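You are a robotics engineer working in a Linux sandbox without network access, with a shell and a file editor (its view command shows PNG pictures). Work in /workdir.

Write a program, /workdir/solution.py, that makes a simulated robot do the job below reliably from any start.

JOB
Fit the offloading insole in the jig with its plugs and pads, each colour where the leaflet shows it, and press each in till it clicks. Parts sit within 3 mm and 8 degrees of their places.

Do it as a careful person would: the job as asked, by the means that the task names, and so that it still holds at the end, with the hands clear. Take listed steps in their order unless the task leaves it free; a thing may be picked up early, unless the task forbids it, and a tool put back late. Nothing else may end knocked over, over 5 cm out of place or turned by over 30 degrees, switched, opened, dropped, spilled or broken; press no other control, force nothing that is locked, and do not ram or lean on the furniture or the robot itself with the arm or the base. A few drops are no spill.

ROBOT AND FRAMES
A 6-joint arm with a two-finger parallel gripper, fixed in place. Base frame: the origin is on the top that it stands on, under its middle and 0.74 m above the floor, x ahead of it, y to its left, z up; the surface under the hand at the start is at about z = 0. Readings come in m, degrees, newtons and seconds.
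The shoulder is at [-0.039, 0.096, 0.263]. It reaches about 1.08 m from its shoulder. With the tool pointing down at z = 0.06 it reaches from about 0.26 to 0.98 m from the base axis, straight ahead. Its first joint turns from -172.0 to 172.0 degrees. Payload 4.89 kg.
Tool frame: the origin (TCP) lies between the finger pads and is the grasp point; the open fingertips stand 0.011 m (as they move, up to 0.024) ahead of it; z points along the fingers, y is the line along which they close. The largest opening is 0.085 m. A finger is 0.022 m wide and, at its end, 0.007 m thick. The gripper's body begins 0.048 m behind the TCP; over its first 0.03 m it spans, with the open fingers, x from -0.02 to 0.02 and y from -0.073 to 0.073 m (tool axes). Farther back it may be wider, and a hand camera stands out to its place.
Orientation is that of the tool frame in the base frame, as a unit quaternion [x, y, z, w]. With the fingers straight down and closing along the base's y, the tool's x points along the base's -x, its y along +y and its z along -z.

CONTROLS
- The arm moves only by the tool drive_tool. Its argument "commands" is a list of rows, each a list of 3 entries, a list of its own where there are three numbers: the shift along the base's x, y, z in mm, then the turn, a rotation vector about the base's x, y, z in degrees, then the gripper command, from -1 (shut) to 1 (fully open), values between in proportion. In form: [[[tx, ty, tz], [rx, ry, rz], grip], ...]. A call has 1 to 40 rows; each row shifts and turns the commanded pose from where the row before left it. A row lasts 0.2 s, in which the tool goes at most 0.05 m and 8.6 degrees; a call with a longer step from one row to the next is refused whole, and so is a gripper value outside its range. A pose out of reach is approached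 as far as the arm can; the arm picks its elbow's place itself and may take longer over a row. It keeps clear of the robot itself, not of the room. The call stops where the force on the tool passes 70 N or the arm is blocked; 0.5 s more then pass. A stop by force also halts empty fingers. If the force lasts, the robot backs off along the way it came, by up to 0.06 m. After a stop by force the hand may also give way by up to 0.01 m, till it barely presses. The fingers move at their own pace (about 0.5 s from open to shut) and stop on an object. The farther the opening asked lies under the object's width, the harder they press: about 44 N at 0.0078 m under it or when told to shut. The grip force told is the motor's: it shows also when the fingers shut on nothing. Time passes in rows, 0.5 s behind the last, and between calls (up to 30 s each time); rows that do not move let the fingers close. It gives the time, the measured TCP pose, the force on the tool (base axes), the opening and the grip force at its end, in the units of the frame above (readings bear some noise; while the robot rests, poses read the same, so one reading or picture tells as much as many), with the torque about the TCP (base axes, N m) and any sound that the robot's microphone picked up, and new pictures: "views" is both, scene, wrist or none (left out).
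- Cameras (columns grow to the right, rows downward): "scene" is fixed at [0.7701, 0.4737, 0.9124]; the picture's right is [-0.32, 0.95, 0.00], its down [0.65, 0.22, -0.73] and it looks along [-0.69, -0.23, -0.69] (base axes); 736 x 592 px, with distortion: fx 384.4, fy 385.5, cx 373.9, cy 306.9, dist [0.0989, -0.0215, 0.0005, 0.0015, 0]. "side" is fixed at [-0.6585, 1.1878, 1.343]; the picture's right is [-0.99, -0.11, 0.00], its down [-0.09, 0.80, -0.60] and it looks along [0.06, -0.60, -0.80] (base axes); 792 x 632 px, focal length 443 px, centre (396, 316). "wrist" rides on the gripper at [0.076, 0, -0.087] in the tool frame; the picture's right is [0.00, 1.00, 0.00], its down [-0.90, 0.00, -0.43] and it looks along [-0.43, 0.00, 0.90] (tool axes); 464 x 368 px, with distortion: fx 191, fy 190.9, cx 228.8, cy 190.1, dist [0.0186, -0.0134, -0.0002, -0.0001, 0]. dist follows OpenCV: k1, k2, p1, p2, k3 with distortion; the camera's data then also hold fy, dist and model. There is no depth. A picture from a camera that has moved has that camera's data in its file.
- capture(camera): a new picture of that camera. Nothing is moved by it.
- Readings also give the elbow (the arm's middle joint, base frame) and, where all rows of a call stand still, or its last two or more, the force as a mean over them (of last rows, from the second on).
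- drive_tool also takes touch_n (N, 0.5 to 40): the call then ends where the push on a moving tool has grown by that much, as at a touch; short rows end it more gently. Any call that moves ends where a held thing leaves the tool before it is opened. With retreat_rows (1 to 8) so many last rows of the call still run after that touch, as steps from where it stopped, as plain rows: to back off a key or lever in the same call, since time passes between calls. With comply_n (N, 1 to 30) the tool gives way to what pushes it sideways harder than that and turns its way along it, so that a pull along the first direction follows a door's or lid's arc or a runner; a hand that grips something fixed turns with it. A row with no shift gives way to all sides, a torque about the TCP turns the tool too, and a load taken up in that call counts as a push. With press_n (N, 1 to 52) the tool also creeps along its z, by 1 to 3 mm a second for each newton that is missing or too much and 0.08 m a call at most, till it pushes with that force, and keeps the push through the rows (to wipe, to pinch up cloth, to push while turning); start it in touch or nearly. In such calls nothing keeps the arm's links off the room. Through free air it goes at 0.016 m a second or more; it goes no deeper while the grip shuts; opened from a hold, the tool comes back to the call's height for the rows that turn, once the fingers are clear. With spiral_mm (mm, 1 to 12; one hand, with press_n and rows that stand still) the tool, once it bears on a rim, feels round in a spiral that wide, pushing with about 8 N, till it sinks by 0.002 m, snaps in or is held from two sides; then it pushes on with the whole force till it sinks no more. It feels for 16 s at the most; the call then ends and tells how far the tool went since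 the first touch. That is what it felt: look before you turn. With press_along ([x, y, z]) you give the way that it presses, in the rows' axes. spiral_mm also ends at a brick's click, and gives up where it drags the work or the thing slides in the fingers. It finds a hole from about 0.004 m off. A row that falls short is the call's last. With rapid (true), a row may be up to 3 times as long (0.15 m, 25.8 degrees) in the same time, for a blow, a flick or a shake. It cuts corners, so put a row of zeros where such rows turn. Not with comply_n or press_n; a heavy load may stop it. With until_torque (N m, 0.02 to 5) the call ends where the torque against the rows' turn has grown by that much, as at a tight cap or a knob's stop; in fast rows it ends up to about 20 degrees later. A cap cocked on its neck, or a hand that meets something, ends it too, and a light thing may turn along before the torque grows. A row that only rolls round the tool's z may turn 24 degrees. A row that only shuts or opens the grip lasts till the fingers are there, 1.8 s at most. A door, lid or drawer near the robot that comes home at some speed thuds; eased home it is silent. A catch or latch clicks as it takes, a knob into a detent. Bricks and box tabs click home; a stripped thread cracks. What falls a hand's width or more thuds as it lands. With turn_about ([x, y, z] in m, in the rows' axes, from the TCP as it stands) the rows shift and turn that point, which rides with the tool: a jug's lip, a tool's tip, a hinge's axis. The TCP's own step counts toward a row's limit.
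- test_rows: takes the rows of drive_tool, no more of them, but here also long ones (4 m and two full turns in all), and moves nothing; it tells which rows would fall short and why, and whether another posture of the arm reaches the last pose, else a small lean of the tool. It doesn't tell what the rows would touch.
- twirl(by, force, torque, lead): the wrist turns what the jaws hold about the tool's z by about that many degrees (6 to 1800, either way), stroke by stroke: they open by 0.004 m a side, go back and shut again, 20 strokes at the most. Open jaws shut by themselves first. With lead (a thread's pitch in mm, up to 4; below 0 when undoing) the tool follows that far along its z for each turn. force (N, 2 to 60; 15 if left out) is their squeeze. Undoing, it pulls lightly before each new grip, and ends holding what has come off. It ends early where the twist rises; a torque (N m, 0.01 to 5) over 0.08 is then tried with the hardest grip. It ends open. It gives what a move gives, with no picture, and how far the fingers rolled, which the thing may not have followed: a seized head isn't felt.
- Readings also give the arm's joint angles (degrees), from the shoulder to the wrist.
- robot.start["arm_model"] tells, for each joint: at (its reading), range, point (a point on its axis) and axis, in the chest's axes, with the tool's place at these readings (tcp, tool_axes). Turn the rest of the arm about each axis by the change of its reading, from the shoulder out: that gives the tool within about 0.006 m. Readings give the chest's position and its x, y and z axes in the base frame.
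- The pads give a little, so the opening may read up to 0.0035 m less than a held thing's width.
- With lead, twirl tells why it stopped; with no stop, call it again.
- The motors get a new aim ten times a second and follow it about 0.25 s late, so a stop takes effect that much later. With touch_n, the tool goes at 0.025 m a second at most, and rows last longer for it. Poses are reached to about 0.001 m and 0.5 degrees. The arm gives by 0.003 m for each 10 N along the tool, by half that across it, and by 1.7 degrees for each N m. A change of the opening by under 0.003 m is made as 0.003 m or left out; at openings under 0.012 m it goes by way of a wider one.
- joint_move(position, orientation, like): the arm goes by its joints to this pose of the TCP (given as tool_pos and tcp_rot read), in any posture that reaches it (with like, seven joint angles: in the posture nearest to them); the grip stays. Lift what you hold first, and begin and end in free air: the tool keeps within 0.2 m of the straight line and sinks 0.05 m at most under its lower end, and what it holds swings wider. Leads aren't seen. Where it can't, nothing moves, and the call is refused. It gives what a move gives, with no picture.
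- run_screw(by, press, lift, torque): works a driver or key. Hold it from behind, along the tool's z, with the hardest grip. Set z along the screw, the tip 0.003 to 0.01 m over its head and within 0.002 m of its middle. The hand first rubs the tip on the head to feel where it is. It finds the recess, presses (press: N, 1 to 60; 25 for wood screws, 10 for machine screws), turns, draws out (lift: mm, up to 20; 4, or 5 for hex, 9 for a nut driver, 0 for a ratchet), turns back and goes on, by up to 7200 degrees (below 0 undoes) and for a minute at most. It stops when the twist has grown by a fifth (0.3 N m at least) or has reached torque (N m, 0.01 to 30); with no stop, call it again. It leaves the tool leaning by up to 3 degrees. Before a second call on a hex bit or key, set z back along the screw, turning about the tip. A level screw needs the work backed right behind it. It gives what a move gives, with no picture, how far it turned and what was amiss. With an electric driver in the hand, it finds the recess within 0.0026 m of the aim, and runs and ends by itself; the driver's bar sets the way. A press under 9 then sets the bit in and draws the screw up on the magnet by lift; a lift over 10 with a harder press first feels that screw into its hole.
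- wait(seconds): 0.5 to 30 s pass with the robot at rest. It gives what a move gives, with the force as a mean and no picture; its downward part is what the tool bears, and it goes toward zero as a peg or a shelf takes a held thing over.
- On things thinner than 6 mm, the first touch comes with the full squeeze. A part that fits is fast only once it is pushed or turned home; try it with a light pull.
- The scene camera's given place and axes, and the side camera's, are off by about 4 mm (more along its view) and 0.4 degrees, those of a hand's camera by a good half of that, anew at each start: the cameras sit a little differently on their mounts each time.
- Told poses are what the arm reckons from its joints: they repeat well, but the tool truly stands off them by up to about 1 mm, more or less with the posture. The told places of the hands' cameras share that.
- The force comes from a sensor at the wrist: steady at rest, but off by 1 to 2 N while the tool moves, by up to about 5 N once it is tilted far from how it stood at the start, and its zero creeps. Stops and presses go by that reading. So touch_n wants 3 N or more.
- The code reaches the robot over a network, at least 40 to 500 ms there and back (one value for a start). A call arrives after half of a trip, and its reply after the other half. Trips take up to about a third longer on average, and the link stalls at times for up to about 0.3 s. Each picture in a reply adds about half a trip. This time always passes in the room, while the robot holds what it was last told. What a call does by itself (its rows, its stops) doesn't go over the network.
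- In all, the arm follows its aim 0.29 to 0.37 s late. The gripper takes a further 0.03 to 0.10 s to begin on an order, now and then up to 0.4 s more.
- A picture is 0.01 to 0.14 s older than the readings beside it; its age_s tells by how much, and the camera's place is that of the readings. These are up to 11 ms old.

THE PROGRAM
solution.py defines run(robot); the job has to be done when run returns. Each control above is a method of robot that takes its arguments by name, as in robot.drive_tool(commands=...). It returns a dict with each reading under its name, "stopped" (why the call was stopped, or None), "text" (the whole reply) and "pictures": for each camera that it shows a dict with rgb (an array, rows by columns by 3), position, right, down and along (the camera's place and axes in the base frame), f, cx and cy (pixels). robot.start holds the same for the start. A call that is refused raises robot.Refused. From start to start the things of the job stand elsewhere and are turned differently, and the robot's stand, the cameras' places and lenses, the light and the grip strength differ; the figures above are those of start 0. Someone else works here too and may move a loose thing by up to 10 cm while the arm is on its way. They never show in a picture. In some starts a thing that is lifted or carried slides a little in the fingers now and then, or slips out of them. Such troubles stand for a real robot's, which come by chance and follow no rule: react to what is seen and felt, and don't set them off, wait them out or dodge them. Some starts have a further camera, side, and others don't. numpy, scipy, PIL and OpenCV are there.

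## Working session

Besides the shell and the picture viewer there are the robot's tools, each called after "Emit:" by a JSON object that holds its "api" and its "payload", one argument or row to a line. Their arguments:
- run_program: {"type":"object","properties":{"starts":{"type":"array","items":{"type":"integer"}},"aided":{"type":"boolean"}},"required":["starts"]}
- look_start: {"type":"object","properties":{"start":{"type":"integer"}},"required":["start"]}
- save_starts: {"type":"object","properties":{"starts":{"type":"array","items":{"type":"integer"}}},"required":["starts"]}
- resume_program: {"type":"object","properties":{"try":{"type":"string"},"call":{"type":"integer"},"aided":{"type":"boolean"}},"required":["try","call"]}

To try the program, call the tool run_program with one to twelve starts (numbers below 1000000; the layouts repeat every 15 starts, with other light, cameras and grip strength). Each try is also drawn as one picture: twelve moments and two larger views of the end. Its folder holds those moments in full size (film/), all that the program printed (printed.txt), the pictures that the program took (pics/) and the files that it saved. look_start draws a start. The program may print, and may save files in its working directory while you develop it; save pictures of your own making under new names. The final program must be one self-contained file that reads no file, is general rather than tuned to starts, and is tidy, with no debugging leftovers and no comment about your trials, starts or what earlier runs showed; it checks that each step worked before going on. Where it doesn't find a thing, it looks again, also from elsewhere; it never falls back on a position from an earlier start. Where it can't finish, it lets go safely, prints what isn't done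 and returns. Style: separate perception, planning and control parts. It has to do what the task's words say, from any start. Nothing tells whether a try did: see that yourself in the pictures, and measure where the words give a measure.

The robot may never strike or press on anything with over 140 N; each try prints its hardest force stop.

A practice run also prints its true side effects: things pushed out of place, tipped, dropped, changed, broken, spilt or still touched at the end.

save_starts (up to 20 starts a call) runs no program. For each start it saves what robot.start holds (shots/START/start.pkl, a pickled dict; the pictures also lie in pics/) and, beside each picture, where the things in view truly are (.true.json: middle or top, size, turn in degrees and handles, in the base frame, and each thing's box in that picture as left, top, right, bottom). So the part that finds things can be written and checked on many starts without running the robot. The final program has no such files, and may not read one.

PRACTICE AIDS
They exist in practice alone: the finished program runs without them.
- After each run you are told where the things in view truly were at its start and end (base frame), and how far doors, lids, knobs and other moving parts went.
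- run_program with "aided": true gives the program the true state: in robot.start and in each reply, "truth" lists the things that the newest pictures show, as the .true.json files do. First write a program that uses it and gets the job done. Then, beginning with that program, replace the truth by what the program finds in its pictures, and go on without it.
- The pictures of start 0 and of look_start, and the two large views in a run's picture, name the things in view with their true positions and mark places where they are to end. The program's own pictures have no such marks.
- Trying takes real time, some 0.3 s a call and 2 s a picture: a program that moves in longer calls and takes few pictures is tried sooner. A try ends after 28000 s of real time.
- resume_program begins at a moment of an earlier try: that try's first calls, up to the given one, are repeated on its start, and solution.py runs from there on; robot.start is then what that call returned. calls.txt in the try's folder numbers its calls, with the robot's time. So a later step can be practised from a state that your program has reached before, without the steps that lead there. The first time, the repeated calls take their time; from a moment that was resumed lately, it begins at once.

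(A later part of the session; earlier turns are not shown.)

```bash
cd /workdir && cut -c1-220 runs/006_start14/printed.txt | head -90
```

```text
[-1.45 -0.6  -3.49  0.28 -0.21 -0.12] [460.06 147.71  22.92] -134.94437766269968
fine
[0, 0, 0] [0. 0. 0.] [0. 0. 0.]
[0.2, 0, 0] [0. 0. 0.] [-0.01  0.01 -0.01]
[0.2, 0, 0] [0. 0. 0.] [-0.01 -0.   -0.01]
[0.2, 0, 0] [0. 0. 0.] [-0.  0. -0.]
[0.5, 0, 0] [0. 0. 0.] [-0.   -0.   -0.02]
[-0.5, 0, 0] [0. 0. 0.] [-0.01  0.01 -0.  ]
[0, 0.3, 0] [0. 0. 0.] [-0.01  0.   -0.02]
[0, 1, 0] [0.5 1.4 0.2] [ 0.52  1.35 -0.08]
firm plug [0.61, 0.341, 0.013] -120.0 [609.19 340.91   8.71] -0.0032113870641519273 0.6816888897463346
at [609.  341.6  36.4] [-0.2, -0.1, 0.6] 0.0259 0.0  [] 47.9
grip [609.  341.5  36.5] [0.0, 0.1, 0.7] 0.0141 18.3  [] 49.5
lift [608.9 341.5  61.3] [0.0, 0.2, 0.1] 0.0141 18.6  [] 51.0
hand [-0.97 -0.01  0.02 -0.24  0.04 -0.26] 1.633401766494133 [ 0.95  0.4  27.73] insole [-0.02  0.41 -0.07  0.01 -0.03  0.02] 1.0
to go [ 0.77  0.55 -4.1   0.3  -0.15 -0.08]
hand [-0.96  0.09 -0.   -0.17  0.03 -0.42] 1.517594232074567 [ 0.87  0.47 27.75] insole [-0.07  0.47 -0.14 -0.01 -0.01 -0.  ] 1.0
to go [-0.18 -0.01 -4.02  0.2  -0.14  0.05]
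down [415.8 103.3  50.8] [0.4, 0.1, 0.5] 0.0141 18.1 stopped in row 8: the force on the tool changed by as much as was aske [] 58.5
depth -0.42291244231158487
open [415.8 103.3  50.9] [0.2, 0.0, 0.4] 0.0198 0.1  [] 60.3
[{'name': 'firm plug', 'centre': [0.415, 0.102, 0.021], 'size': [0.016, 0.014, 0.01], 'yaw': -135.0, 'tilt': 0, 'foot_top_z': [0.015, 0.026]}]
touch [415.6 103.5  49.6] [0.1, 0.0, 0.7] 0.0 30.6 stopped in row 14: the force on the tool changed by as much as was ask [] 68.0
press [415.9 103.5  49.4] [-2.3, 0.3, 11.3] 0.0 30.2  [] 69.1
press [415.7 103.6  48.4] [-1.1, 1.0, 11.4] 0.0 30.5  ['heard: snap'] 70.2
press [415.6 103.6  48.4] [-1.7, 0.1, 11.3] 0.0 31.3  [] 71.3
press [415.7 103.6  48.3] [-3.0, 0.3, 17.5] 0.0 30.9  [] 72.5
press [415.8 103.6  48.3] [-3.5, 0.3, 20.5] 0.0 30.8  [] 73.6
press [415.9 103.5  48.3] [-5.1, 0.5, 26.7] 0.0 31.1  [] 74.8
press [416.1 103.5  48.2] [-5.6, 0.3, 29.8] 0.0 31.2  [] 75.9
press [416.2 103.4  48.2] [-6.8, 0.8, 35.7] 0.0 30.8  [] 77.0
[{'name': 'firm plug', 'centre': [0.415, 0.102, 0.019], 'size': [0.016, 0.014, 0.01], 'yaw': -135.0, 'tilt': 0, 'foot_top_z': [0.014, 0.025]}]
NOGO [0.818, 0.464, 0.01] 40
medium plug [0.818, 0.464, 0.005] 167.0 [818.04 463.74   0.28] -12.909957160847588 1.7366262274753936
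at [818.4 463.3  28.2] [0.1, 0.1, 0.3] 0.0259 0.0  [] 99.6
grip [818.8 463.3  28.1] [0.0, -0.2, 0.4] 0.0141 17.8  [] 101.2
lift [818.4 463.1  53.5] [-0.3, 0.0, 0.0] 0.0141 17.6  [] 102.8
hand [ 0.08 -0.75  0.04 -0.25  0.09 -0.45] 1.6400120354645928 [ 0.22  0.39 27.73] insole [ 0.01  0.16 -0.02  0.02  0.01  0.1 ] 1.0
to go [-0.05  1.26 -3.67  0.48  0.27  0.38]
hand [ 0.36 -0.6  -0.01 -0.14  0.01 -1.14] 1.1596527256548599 [-0.08  0.3  27.78] insole [-0.03  0.13  0.1   0.02 -0.    0.13] 1.0
to go [ 0.33 -0.73 -3.52  0.36  0.36  1.12]
down [426.6  88.   50. ] [-0.3, -0.2, 0.5] 0.0141 17.9 stopped in row 8: the force on the tool changed by as much as was aske [] 111.6
depth 0.7764832396954802
open [426.6  88.   50. ] [-0.2, 0.1, 0.7] 0.0205 0.1  [] 113.3
[{'name': 'medium plug', 'centre': [0.426, 0.088, 0.019], 'size': [0.016, 0.014, 0.01], 'yaw': 165.0, 'tilt': 180, 'foot_top_z': [0.014, 0.025]}]
touch [427.   88.2  48.7] [-0.1, 0.3, 0.2] 0.0 30.5 stopped in row 14: the force on the tool changed by as much as was ask [] 121.2
press [427.1  88.2  48.7] [-0.4, 0.6, 3.1] 0.0 30.4  [] 122.3
press [427.1  88.2  48.6] [-1.7, 0.3, 9.1] 0.0 30.8  [] 123.4
press [427.2  88.2  48.6] [-2.8, 0.4, 12.7] 0.0 30.7  [] 124.6
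press [427.2  88.2  48.5] [-4.1, 0.6, 19.0] 0.0 30.7  [] 125.7
press [427.3  88.3  48.5] [-4.5, 0.6, 22.0] 0.0 30.5  [] 126.9
press [427.4  88.3  48.5] [-5.9, 0.9, 27.9] 0.0 30.9  [] 128.0
press [427.4  88.4  48.4] [-6.8, 1.1, 30.9] 0.0 31.1  [] 129.2
press [427.5  88.4  48.4] [-7.6, 1.2, 37.0] 0.0 30.0  [] 130.3
[{'name': 'medium plug', 'centre': [0.427, 0.088, 0.019], 'size': [0.016, 0.014, 0.01], 'yaw': 165.0, 'tilt': 180, 'foot_top_z': [0.014, 0.025]}]
[10.2, 4.1, 0.0, 134.7, 139.0, 90.2, -9.5]
time: 141.0
tool_pos: [0.4199, 0.2001, 0.1502]
tcp_rot: [-0.174, 0.985, 0.001, -0.002]
force: [0.3, 0.1, 0.1]
ft_torque: [-0.02, 0.07, -0.01]
gripper_width: 0.0851
finger_force: 0.0
joint angles: [10.0, 26.5, 0.0, 103.4, -50.3, -89.9, 169.9]
elbow: [0.245, 0.04, 0.643]
chest position: [-0.0001, 0.0001, 0.263]
chest axes: [[1.0, 0.0, 0.0], [0.0, 1.0, 0.0], [0.0, 0.0, 1.0]]
```

```bash
cd /workdir && cat src/00_head.py src/10_kit.py
```

```text
"""Fits the offloading insole with its plugs and pads, as its leaflet shows.

The file has four parts: geometry (what the hand and the kit look like), perception (where
things are in pictures), planning (grasps and clear paths) and control (the moves and the job).
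Lengths are in metres and angles in degrees unless a name says otherwise.
"""
import itertools
from dataclasses import dataclass, field

import cv2
import numpy as np
from scipy import ndimage
from scipy.optimize import least_squares
from scipy.spatial import ConvexHull, cKDTree
from scipy.spatial.transform import Rotation

MM = 0.001
UP = np.array([0.0, 0.0, 1.0])


# ======================================================================================
# Geometry: poses
# ======================================================================================

def unit(v):
    v = np.asarray(v, float)
    return v / np.maximum(np.linalg.norm(v, axis=-1, keepdims=True), 1e-12)


def turn(axis, degrees):
    """Rotation matrix about an axis, given as a vector or as 'x', 'y' or 'z'."""
    if isinstance(axis, str):
        axis = np.eye(3)["xyz".index(axis)]
    return cv2.Rodrigues(unit(axis) * np.radians(degrees))[0]


def rotvec(matrix):
    return Rotation.from_matrix(matrix).as_rotvec(degrees=True)


def from_rotvec(vector):
    return cv2.Rodrigues(np.radians(np.asarray(vector, float)))[0]


def wrap(degrees, period=360.0):
    return (degrees + period / 2) % period - period / 2


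def angle_between(a, b):
    return np.degrees(np.arccos(np.clip(unit(a) @ unit(b), -1, 1)))


def shortest_turn(a, b):
    """The least rotation that takes direction a to direction b."""
    axis = np.cross(a, b)
    return turn(axis, angle_between(a, b)) if np.linalg.norm(axis) > 1e-9 else np.eye(3)


class Pose:
    """A rigid placement: rotation matrix R and position p."""

    def __init__(self, R=None, p=(0, 0, 0)):
        self.R = np.eye(3) if R is None else np.array(R, float)
        self.p = np.array(p, float)

    def __matmul__(self, other):
        return Pose(self.R @ other.R, self.R @ other.p + self.p)

    def __call__(self, points):
        return np.asarray(points, float) @ self.R.T + self.p

    def inv(self):
        return Pose(self.R.T, -self.R.T @ self.p)

    def shifted(self, shift):
        return Pose(self.R, self.p + shift)

    def nudged(self, step):
        """Moved by step[:3] (mm) and turned in place by step[3:] (degrees), in the outer axes."""
        return Pose(from_rotvec(step[3:]) @ self.R, self.p + np.asarray(step[:3]) * MM)

    def step_from(self, other):
        """The step with which other.nudged gives this pose."""
        return np.r_[(self.p - other.p) / MM, rotvec(self.R @ other.R.T)]

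    @property
    def yaw(self):
        return np.degrees(np.arctan2(self.R[1, 0] - self.R[0, 1], self.R[0, 0] + self.R[1, 1]))

    @property
    def tilt(self):
        return angle_between(self.R[:, 2], UP)


def level(position, yaw):
    return Pose(turn("z", yaw), position)


FINGERS_DOWN = np.diag([-1.0, 1.0, -1.0])


def hand_down(yaw):
    """Tool axes with the fingers down and the hand camera looking towards this bearing."""
    return turn("z", yaw) @ FINGERS_DOWN


# ======================================================================================
# Geometry: the hand and the kit
# ======================================================================================

MAX_OPENING = 0.085
FINGER_WIDTH = 0.022
FINGER_THICKNESS = 0.007


def fingertip_reach(opening):
    """How far the fingertips stand ahead of the TCP; they swing forward as the jaws close."""
    return float(np.interp(opening, [0, 0.014, 0.025, 0.04, 0.055, 0.07, 0.085],
                           [0.0236, 0.0238, 0.0235, 0.0222, 0.0196, 0.016, 0.0106]))


def hand_solids(opening):
    """Convex pieces (tool frame) that cover what the hand camera sees of the hand."""
    tip, half = fingertip_reach(opening), opening / 2
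    solids = [np.array(list(itertools.product((-0.02, 0.03), (-0.09, 0.09), (-0.075, -0.05))))]
    for side in (-1, 1):
        for width, section in ((0.011, [(0, 0), (0.007, 0), (0, 0.04), (0.014, 0.04), (0.014, 0.012)]),
                               (0.015, [(0.002, 0.03), (0.018, 0.028), (0.045, 0.06), (0, 0.085), (0.055, 0.085)])):
            solids.append(np.array([[x, side * (half + y), tip - z] for x in (-width, width) for y, z in section]))
    return solids


def rounded_outline(circles, corners, grow=0.0):
    """Anticlockwise convex outline round regular polygons, each given as (x, y, radius) in mm."""
    a = np.arange(corners) * 2 * np.pi / corners
    points = np.vstack([np.c_[x + (r + grow) * np.cos(a), y + (r + grow) * np.sin(a)] for x, y, r in circles])
    return points[ConvexHull(points).vertices] * MM


def at_height(outline, z):
    return np.c_[outline, np.full(len(outline), z)]


class Shape:
    """A convex part: an upright wall round an outline, under a crown that narrows to the top.

    Its frame lies in the middle of its underside and has the insole's axes when it is fitted.
    """

    WALL = 0.0094

    def __init__(self, circles, corners, crown, play, symmetry=1):
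        outline = rounded_outline(circles, corners)
        self.middle = outline.mean(axis=0)
        self.outline = outline - self.middle
        self.pocket = rounded_outline(circles, corners, play) - self.middle
        layers = [(0, 1), (self.WALL, 1)] + [(self.WALL + z * MM, scale) for z, scale in crown]
        self.points = np.vstack([at_height(self.outline * scale, z) for z, scale in layers])
        self.height = self.points[:, 2].max()
        self.centre = np.array([0, 0, self.height / 2])
        self.radius = np.linalg.norm(self.outline, axis=1).max()
        self.symmetry = symmetry

    def equivalents(self):
        """The turns about its axis after which the part looks the same."""
        return [Pose(turn("z", 360 * k / self.symmetry)) for k in range(self.symmetry)]


def dome(height):
    return [(height * np.sin(a), np.cos(a)) for a in np.radians([24, 46, 68, 86])]


HEXAGON = Shape([(0, 0, 8.08)], 6, [(1.0, 0.92)], 0.46, 6)
HEEL = Shape([(-108, 0, 18)], 24, [(1.0, 0.93)], 0.4, 24)
ARCH = Shape([(-54, 12, 7), (-16, 14, 12)], 12, dome(7), 0.4)
WEDGE = Shape([(-62, -20, 9.5), (-6, -27, 6.5)], 12, dome(3), 0.4)
DOME = Shape([(12, -3, 7), (29, 0, 14)], 12, dome(5), 0.4)
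TOE_BAR = Shape([(98, 2, 7.5), (84, -22, 6)], 12, dome(3), 0.4)

SHAPE_OF = {"red": HEXAGON, "yellow": HEXAGON, "blue": HEXAGON, "pink": HEEL,
            "purple": WEDGE, "green": ARCH, "orange": TOE_BAR, "teal": DOME}

# Colours as log(red / green), log(blue / green) and brightness, all relative to the insole's.
TINTS = {"red": (0.78, -0.01, 0.9), "yellow": (0.09, -0.75, 1.0), "blue": (-0.39, 0.43, 0.85),
         "pink": (0.34, 0.17, 1.0), "purple": (0.2, 0.51, 0.95), "green": (-0.51, -0.43, 0.8),
         "orange": (0.4, -0.62, 1.05), "teal": (-0.74, 0.09, 0.85),
         "wood": (0.13, -0.23, 0.97), "insole": (0.0, 0.0, 1.0), "table": (-0.05, 0.07, 1.0),
         "jig": (-0.1, 0.2, 0.65)}


@dataclass(eq=False)
class Socket:
    """A pocket of the insole. The insole's frame lies on its top, with x towards the toes."""
    name: str
    shape: Shape
    place: np.ndarray

    @property
    def rim(self):
        return self.shape.pocket + self.place

    def mouth(self, insole):
        return insole @ Pose(p=[*self.place, 0])


SOCKETS = [Socket(name, HEXAGON, np.array(place) * MM) for name, place in (
    ("big toe", (116, 26)), ("first ball", (63, 36)), ("second ball", (66, 18)),
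    ("third ball", (64, 0)), ("fourth ball", (58, -17.5)), ("fifth ball", (50, -35)))]
SOCKETS += [Socket(name, shape, shape.middle) for name, shape in (
    ("heel", HEEL), ("side wedge", WEDGE), ("arch", ARCH), ("toe bar", TOE_BAR), ("forefoot dome", DOME))]

INSOLE_EDGE = MM * np.array([
    (141.73, 21.49), (137.79, 30.37), (132.73, 36.73), (124.83, 42.64), (116.75, 45.74),
    (108.03, 47.00), (84.54, 49.14), (65.00, 51.03), (52.74, 51.77), (43.49, 50.57), (31.45, 48.24),
    (4.25, 41.75), (-19.28, 36.42), (-33.52, 34.49), (-43.00, 34.05), (-56.24, 34.24), (-81.98, 35.60),
    (-107.50, 36.83), (-115.26, 35.53), (-124.08, 32.14), (-132.02, 26.02), (-137.04, 19.77),
    (-141.60, 9.84), (-142.81, -1.25), (-141.55, -9.27), (-138.12, -18.06), (-132.44, -25.69),
    (-124.37, -31.96), (-115.05, -35.72), (-99.99, -37.42), (-60.02, -40.55), (-26.03, -43.28),
    (-2.00, -45.98), (29.99, -49.37), (55.50, -51.97), (68.50, -49.75), (74.85, -47.15),
    (80.95, -44.42), (110.65, -27.00), (128.62, -16.19), (133.00, -12.50), (139.20, -3.72),
    (142.00, 3.75), (142.97, 13.25)])
INSOLE_TOP = 0.023
BOARD_TOP = 0.008
JIG = np.array([[-0.163, -0.07], [0.163, -0.07], [0.163, 0.078], [-0.163, 0.078]])
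```

```bash
cd /workdir && cat src/20_see.py src/22_fit.py src/24_insole.py
```

```text
# ======================================================================================
# Perception: pictures and colours
# ======================================================================================

class View:
    """One picture with its camera; for the hand camera also the tool's pose and opening."""

    def __init__(self, picture):
        self.rgb = np.asarray(picture["rgb"], np.float32)
        axes = np.array([picture["right"], picture["down"], picture["along"]]).T
        self.told = Pose(Rotation.from_matrix(axes).as_matrix(), picture["position"])
        self.camera = self.told
        self.focal = np.array([picture["f"], picture.get("fy", picture["f"])])
        self.centre = np.array([picture["cx"], picture["cy"]])
        self.dist = np.array(picture.get("dist", [0] * 5), float)
        self.size = np.array(self.rgb.shape[1::-1])
        self.tool = None
        self.opening = None
        self.labels = None

    def project(self, points, camera=None):
        """Pixels of points; those behind the camera or far off its axis land far outside."""
        camera = camera or self.camera
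        q = (np.asarray(points, float) - camera.p) @ camera.R
        xy = q[..., :2] / np.maximum(q[..., 2:], 1e-4)
        x, y = xy[..., 0], xy[..., 1]
        k1, k2, p1, p2, k3 = self.dist
        r2 = np.minimum(x * x + y * y, 2.5)
        scale = 1 + r2 * (k1 + r2 * (k2 + r2 * k3))
        skew = 2 * (p1 * np.clip(y, -2, 2) + p2 * np.clip(x, -2, 2))
        return np.stack([x * (scale + skew) + p2 * r2, y * (scale + skew) + p1 * r2], -1) * self.focal + self.centre

    def rays(self, pixels):
        K = np.array([[self.focal[0], 0, self.centre[0]], [0, self.focal[1], self.centre[1]], [0, 0, 1]])
        xy = cv2.undistortPoints(np.array(pixels, float).reshape(-1, 1, 2), K, self.dist).reshape(-1, 2)
        return unit(np.c_[xy, np.ones(len(xy))]) @ self.camera.R.T

    def on_plane(self, pixels, plane):
        """Where the pixels' rays meet the xy plane of a pose, or a level plane at a height."""
        plane = plane if isinstance(plane, Pose) else Pose(p=[0, 0, plane])
        rays, normal = self.rays(pixels), plane.R[:, 2]
        return self.camera.p + rays * ((plane.p - self.camera.p) @ normal / (rays @ normal))[:, None]

    def inside(self, pixels, margin=2):
        return ((pixels >= margin) & (pixels <= self.size - 1 - margin)).all(axis=-1)

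    def sample(self, pixels, image=None, method=cv2.INTER_CUBIC):
        image = self.rgb if image is None else image
        grid = np.clip(np.atleast_2d(pixels), -9, 9999).astype(np.float32)
        values = cv2.remap(image, grid if grid.ndim == 3 else grid[None], None, method,
                           borderMode=cv2.BORDER_REPLICATE)
        return values if grid.ndim == 3 else values[0]

    def fill(self, solids, grow=0):
        """Mask of the pixels covered by convex solids, each given by its corners."""
        mask = np.zeros(self.rgb.shape[:2], np.uint8)
        for corners in solids:
            ahead = corners[(corners - self.camera.p) @ self.camera.R[:, 2] > 0.005]
            if len(ahead) > 2:
                hull = cv2.convexHull(np.clip(self.project(ahead), -5000, 5000).astype(np.float32))
                cv2.fillConvexPoly(mask, np.round(hull * 16).astype(np.int32), 1, shift=4)
        return cv2.dilate(mask, np.ones((2 * grow + 1,) * 2, np.uint8))

    def hand_mask(self):
        if self.tool is None:
            return self.fill([])
        return self.fill([self.tool(solid) for solid in hand_solids(self.opening)], 3)


class Palette:
    """Names each pixel's colour, in any shade, given what the insole looks like in this light."""

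    NAMES = [*TINTS, "dark"]

    def __init__(self, white):
        self.white = np.asarray(white, float)
        samples, names = [], []
        for index, (name, (red, blue, brightness)) in enumerate(TINTS.items()):
            for shade in np.geomspace(0.1, 1.45 if name in SHAPE_OF else 1.9, 110):
                for depth in (0.88, 1.0, 1.12):
                    depth *= 1 + 0.12 * max(0.0, -np.log(shade))
                    tint = np.exp(depth * np.array([red, 0, blue]))
                    samples.append(np.minimum(self.white * tint / tint.max() * brightness * shade, 255))
                    names.append(index)
        cells = np.stack(np.meshgrid(*[np.arange(2.0, 256, 4)] * 3, indexing="ij"), -1).reshape(-1, 3)
        table = np.array(names, np.uint8)[cKDTree(self._hue_space(np.array(samples))).query(self._hue_space(cells))[1]]
        table[cells.max(axis=1) < 30] = self.index("dark")
        table[cells.min(axis=1) > 240] = self.index("table")
        self.table = table.reshape(64, 64, 64)

    @staticmethod
    def _hue_space(rgb):
        logs = np.log(rgb + 8)
        grey = logs.mean(axis=-1, keepdims=True)
        return logs - 0.6 * grey

    def index(self, name):
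        return self.NAMES.index(name)

    def label(self, view):
        if view.labels is None:
            cells = np.clip(cv2.GaussianBlur(view.rgb, (0, 0), 0.7), 0, 255).astype(np.uint8) >> 2
            view.labels = self.table[cells[..., 0], cells[..., 1], cells[..., 2]]
        return view.labels

    def mask(self, view, colour):
        mask = (self.label(view) == self.index(colour)).astype(np.uint8)
        return cv2.morphologyEx(mask, cv2.MORPH_OPEN, np.ones((3, 3), np.uint8))

# ======================================================================================
# Perception: outlines and pose fitting
# ======================================================================================

@dataclass
class Blob:
    """A connected patch of one colour."""
    view: View
    colour: str
    pixel: np.ndarray
    area: float
    hull: np.ndarray


def find_blobs(view, palette, colour, hidden=None, least=10):
    mask = palette.mask(view, colour)
    if hidden is not None:
        mask[hidden > 0] = 0
    count, regions, stats, centres = cv2.connectedComponentsWithStats(mask)
    blobs = []
    for k in range(1, count):
        if stats[k, cv2.CC_STAT_AREA] >= least:
            hull = cv2.convexHull(np.argwhere(regions == k)[:, ::-1].astype(np.float32))[:, 0]
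            blobs.append(Blob(view, colour, centres[k], float(stats[k, cv2.CC_STAT_AREA]), hull))
    return blobs


def along_polygon(polygon, spacing):
    """Evenly spaced points round an anticlockwise polygon, and their outward normals."""
    closed = np.vstack([polygon, polygon[:1]])
    run = np.r_[0, np.cumsum(np.linalg.norm(np.diff(closed, axis=0), axis=1))]
    at = np.linspace(0, run[-1], max(12, int(run[-1] / spacing)), endpoint=False)
    point = lambda s: np.c_[np.interp(s % run[-1], run, closed[:, 0]), np.interp(s % run[-1], run, closed[:, 1])]
    tangent = unit(point(at + 1.5 * spacing) - point(at - 1.5 * spacing))
    return point(at), np.c_[tangent[:, 1], -tangent[:, 0]]


class Outline:
    """A blob's border to a fraction of a pixel, with the uncertainty of each point."""

    def __init__(self, blob, hidden=None):
        self.view = view = blob.view
        self.blob = blob
        points, normals = along_polygon(blob.hull, 1.3)
        points = points + 0.5 * normals
        for _ in range(2):
            offset, sigma = self._cross(points, normals)
            points = points + offset[:, None] * normals
        keep = (sigma < 1.0) & view.inside(points, 4)
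        if hidden is not None:
            keep &= view.sample(points, hidden, cv2.INTER_NEAREST) == 0
        self.points, self.sigma = points[keep], sigma[keep]
        self.seen = keep.mean()

    def _cross(self, points, normals):
        """Where the part's colour is half mixed with what lies behind, whatever the shading."""
        steps = np.arange(-3.0, 3.01, 0.25)
        profile = self.view.sample(points[:, None] + steps[None, :, None] * normals[:, None])
        inner, outer = profile[:, 2:6].mean(axis=1), profile[:, -4:].mean(axis=1)
        spread = 9 * np.eye(3) + 0.04 * inner[:, :, None] * inner[:, None] + 0.005 * outer[:, :, None] * outer[:, None]
        weights = np.linalg.solve(spread, (outer - inner)[..., None])[..., 0]
        contrast = np.maximum((weights * (outer - inner)).sum(axis=1), 1e-6)
        mix = np.einsum("nsc,nc->ns", profile - inner[:, None], weights) / contrast[:, None] - 0.5
        rises = (mix[:, :-1] <= 0) & (mix[:, 1:] > 0)
        k, rows = np.argmin(np.where(rises, np.abs(steps[:-1] + 0.125), 9), axis=1), np.arange(len(points))
        offset = steps[k] - 0.25 * mix[rows, k] / np.maximum(mix[rows, k + 1] - mix[rows, k], 1e-6)
        found = rises[rows, k] & (np.abs(offset) < 2)
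        return np.where(found, offset, 0), np.where(found, np.hypot(0.12, 1.2 / np.sqrt(contrast)), 9)

    def errors(self, shape, pose):
        """Distances (in sigmas) of the border from the shape's silhouette, and their gradient."""
        corners = pose(shape.points)
        pixels = self.view.project(corners)
        first = cv2.convexHull(pixels.astype(np.float32), returnPoints=False)[:, 0]
        second = np.roll(first, -1)
        edge = pixels[second] - pixels[first]
        length = np.maximum(np.hypot(edge[:, 0], edge[:, 1]), 1e-6)
        normal = np.c_[edge[:, 1], -edge[:, 0]] / length[:, None]
        beyond = self.points @ normal.T - (pixels[first] * normal).sum(axis=1)
        k = np.argmax(beyond, axis=1)
        share = np.clip(((self.points - pixels[first[k]]) * edge[k]).sum(axis=1) / length[k] ** 2, 0, 1)[:, None]
        places = corners[first[k]] * (1 - share) + corners[second[k]] * share
        slope = pixel_slope(self.view, places, normal[k], pose.p)
        return beyond[np.arange(len(k)), k] / self.sigma, slope / self.sigma[:, None]


def pixel_slope(view, places, normals, pivot):
    """Pixels that points move along image normals for each mm and degree of a step about a pivot."""
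    q = (places - view.camera.p) @ view.camera.R
    scaled = normals * view.focal / q[:, 2:]
    pull = np.c_[scaled, -(scaled * q[:, :2]).sum(axis=1) / q[:, 2]] @ view.camera.R.T
    return np.c_[pull * MM, np.radians(np.cross(places - pivot, pull))]


def belief(sigmas, axes=None):
    """Information matrix for a pose known to these mm and degrees along and about some axes."""
    frame = np.kron(np.eye(2), np.eye(3) if axes is None else axes)
    return frame @ np.diag(1.0 / np.square(sigmas)) @ frame.T


@dataclass
class Fit:
    pose: Pose
    misfit: float
    information: np.ndarray


def fit_pose(errors, start, prior, rounds=12, expected=None):
    """Robust Gauss-Newton fit of a pose, held near the expected one by the prior information."""
    pose, expected = start, expected or start
    for k in range(rounds):
        error, slope = errors(pose)
        scale = max(1.5, 1.5 * np.median(np.abs(error))) if len(error) else 1.0
        weight = 0.25 / (1 + (error / scale) ** 2) / (scale / 1.5) ** 2
        information = (slope.T * weight) @ slope
        step = np.linalg.solve(information + prior + 1e-3 * np.eye(6),
                               slope.T @ (weight * error) - prior @ pose.step_from(expected))
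        pose = pose.nudged(step / max(1.0, np.abs(step[:3]).max() / 8, np.abs(step[3:]).max() / 15))
        if np.abs(step).max() < 0.02:
            break
    misfit = float(np.mean(np.log1p((error / 1.5) ** 2))) if len(error) else 9.0
    return Fit(pose, misfit, information)


def fit_shape(shape, outlines, start, prior, rounds=12, expected=None):
    def errors(pose):
        each = [outline.errors(shape, pose) for outline in outlines]
        return np.concatenate([e for e, _ in each]), np.vstack([s for _, s in each])
    return fit_pose(errors, start, prior, rounds, expected)

# ======================================================================================
# Perception: the insole and the hand camera's mount
# ======================================================================================

def edge_samples(polygon, spacing):
    """Points on the sides of a polygon in the insole's top, clear of its corners, and their tangents."""
    points, tangents = [], []
    for a, b in zip(polygon, np.roll(polygon, -1, axis=0)):
        length = np.linalg.norm(b - a)
        count = max(1, int((length - 2 * MM) / spacing))
        for t in (np.arange(count) - (count - 1) / 2) * spacing / length + 0.5:
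            points.append(a + (b - a) * t)
            tangents.append((b - a) / length)
    return at_height(np.array(points), 0), at_height(np.array(tangents), 0)


def fit_insole(view, guess, sigmas, empty=SOCKETS, hidden=None, reaches=(5, 2.5, 1.5)):
    """Fits the insole's edge and the rims of its empty pockets; also tells the share that matched."""
    samples = [edge_samples(INSOLE_EDGE[::-1], 2.5 * MM)] + [edge_samples(s.rim, 1.5 * MM) for s in empty]
    points, tangents = (np.vstack(column) for column in zip(*samples))
    grey = view.rgb @ np.array([0.15, 0.25, 0.6], np.float32)
    fit = Fit(guess, 9.0, np.zeros((6, 6)))
    for reach in reaches:
        pixels = view.project(fit.pose(points))
        along = unit(view.project(fit.pose(points + 0.1 * MM * tangents)) - pixels)
        normals = np.c_[-along[:, 1], along[:, 0]]
        offset, found = nearest_rise(view, grey, pixels, normals, reach)
        visible = view.inside(pixels, 4)
        if hidden is not None:
            visible &= view.sample(pixels, hidden, cv2.INTER_NEAREST) == 0
        use = found & visible
        if use.sum() < 25:
            return fit, 0.0
        edges = (pixels + offset[:, None] * normals)[use]

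        def errors(pose):
            places = pose(points[use])
            return (((edges - view.project(places)) * normals[use]).sum(axis=1) / 0.15,
                    pixel_slope(view, places, normals[use], pose.p) / 0.15)
        fit = fit_pose(errors, fit.pose, belief(sigmas), 6, guess)
    return fit, float((np.abs(errors(fit.pose)[0]) < 4).sum() / visible.sum())


def nearest_rise(view, grey, pixels, normals, reach):
    """Offsets along the normals to the nearest strong step from dark to light."""
    steps = np.arange(-reach - 0.75, reach + 0.76, 0.25)
    profile = view.sample(pixels[:, None] + steps[None, :, None] * normals[:, None], grey)
    rise, at, rows = profile[:, 4:] - profile[:, :-4], steps[2:-2], np.arange(len(pixels))
    peak = (rise[:, 1:-1] >= rise[:, :-2]) & (rise[:, 1:-1] > rise[:, 2:])
    k = 1 + np.argmax(peak * rise[:, 1:-1] * np.exp(-0.5 * (at[1:-1] / reach) ** 2), axis=1)
    before, top, after = rise[rows, k - 1], rise[rows, k], rise[rows, k + 1]
    offset = at[k] + 0.25 * np.clip((before - after) / (2 * (before - 2 * top + after) - 1e-6), -1, 1)
    return offset, peak[rows, k - 1] & (top > 6)


def calibrate(views, fits, insole):
    """The hand camera's offset from its told pose, and the insole's pose, from several sightings."""
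    seen = [view.camera.inv() @ fit.pose for view, fit in zip(views, fits)]
    wobble = np.diag(np.square([0.12, 0.12, 0.12, 0.03, 0.03, 0.03]))
    roots = [np.linalg.cholesky(np.linalg.inv(np.linalg.inv(fit.information + 1e-3 * np.eye(6)) + wobble)).T
             for fit in fits]
    flat = level([*insole.p[:2], INSOLE_TOP], insole.yaw)

    def residuals(x):
        offset, pose = Pose().nudged(x[:6]), flat.nudged(x[6:])
        gaps = [root @ (view.told @ offset @ relative).step_from(pose)
                for view, relative, root in zip(views, seen, roots)]
        return np.concatenate(gaps + [x / [3, 3, 3, 0.3, 0.3, 0.3, 50, 50, 0.5, 0.1, 0.1, 20]])
    x = least_squares(residuals, np.zeros(12), loss="soft_l1", f_scale=2.0).x
    return Pose().nudged(x[:6]), flat.nudged(x[6:])


def insole_colour(views, insole):
    """The insole's colour in this light, from pixels that are not overexposed where there are any."""
    spots = insole(MM * np.array([(x, y, 0) for x, y in (
        (-134, 0), (-108, 27), (-108, -27), (-80, 0), (-76, 20), (-50, -2), (-30, -5), (0, -12), (0, 22),
        (20, 30), (20, -30), (42, 28), (85, 30), (88, 15), (115, 0), (130, 10), (72, -34))]))
    colours = []
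    for view in views:
        pixels = view.project(spots)
        clear = view.inside(pixels, 4) & (view.sample(pixels, view.hand_mask(), cv2.INTER_NEAREST) == 0)
        colours.extend(view.sample(pixels, cv2.blur(view.rgb, (3, 3)))[clear])
    colours = np.array(colours)
    usable = colours[colours.max(axis=1) <= max(246, np.percentile(colours.max(axis=1), 15))]
    return np.median(usable / usable[:, 1:2], axis=0) * np.median(colours[:, 1])
```

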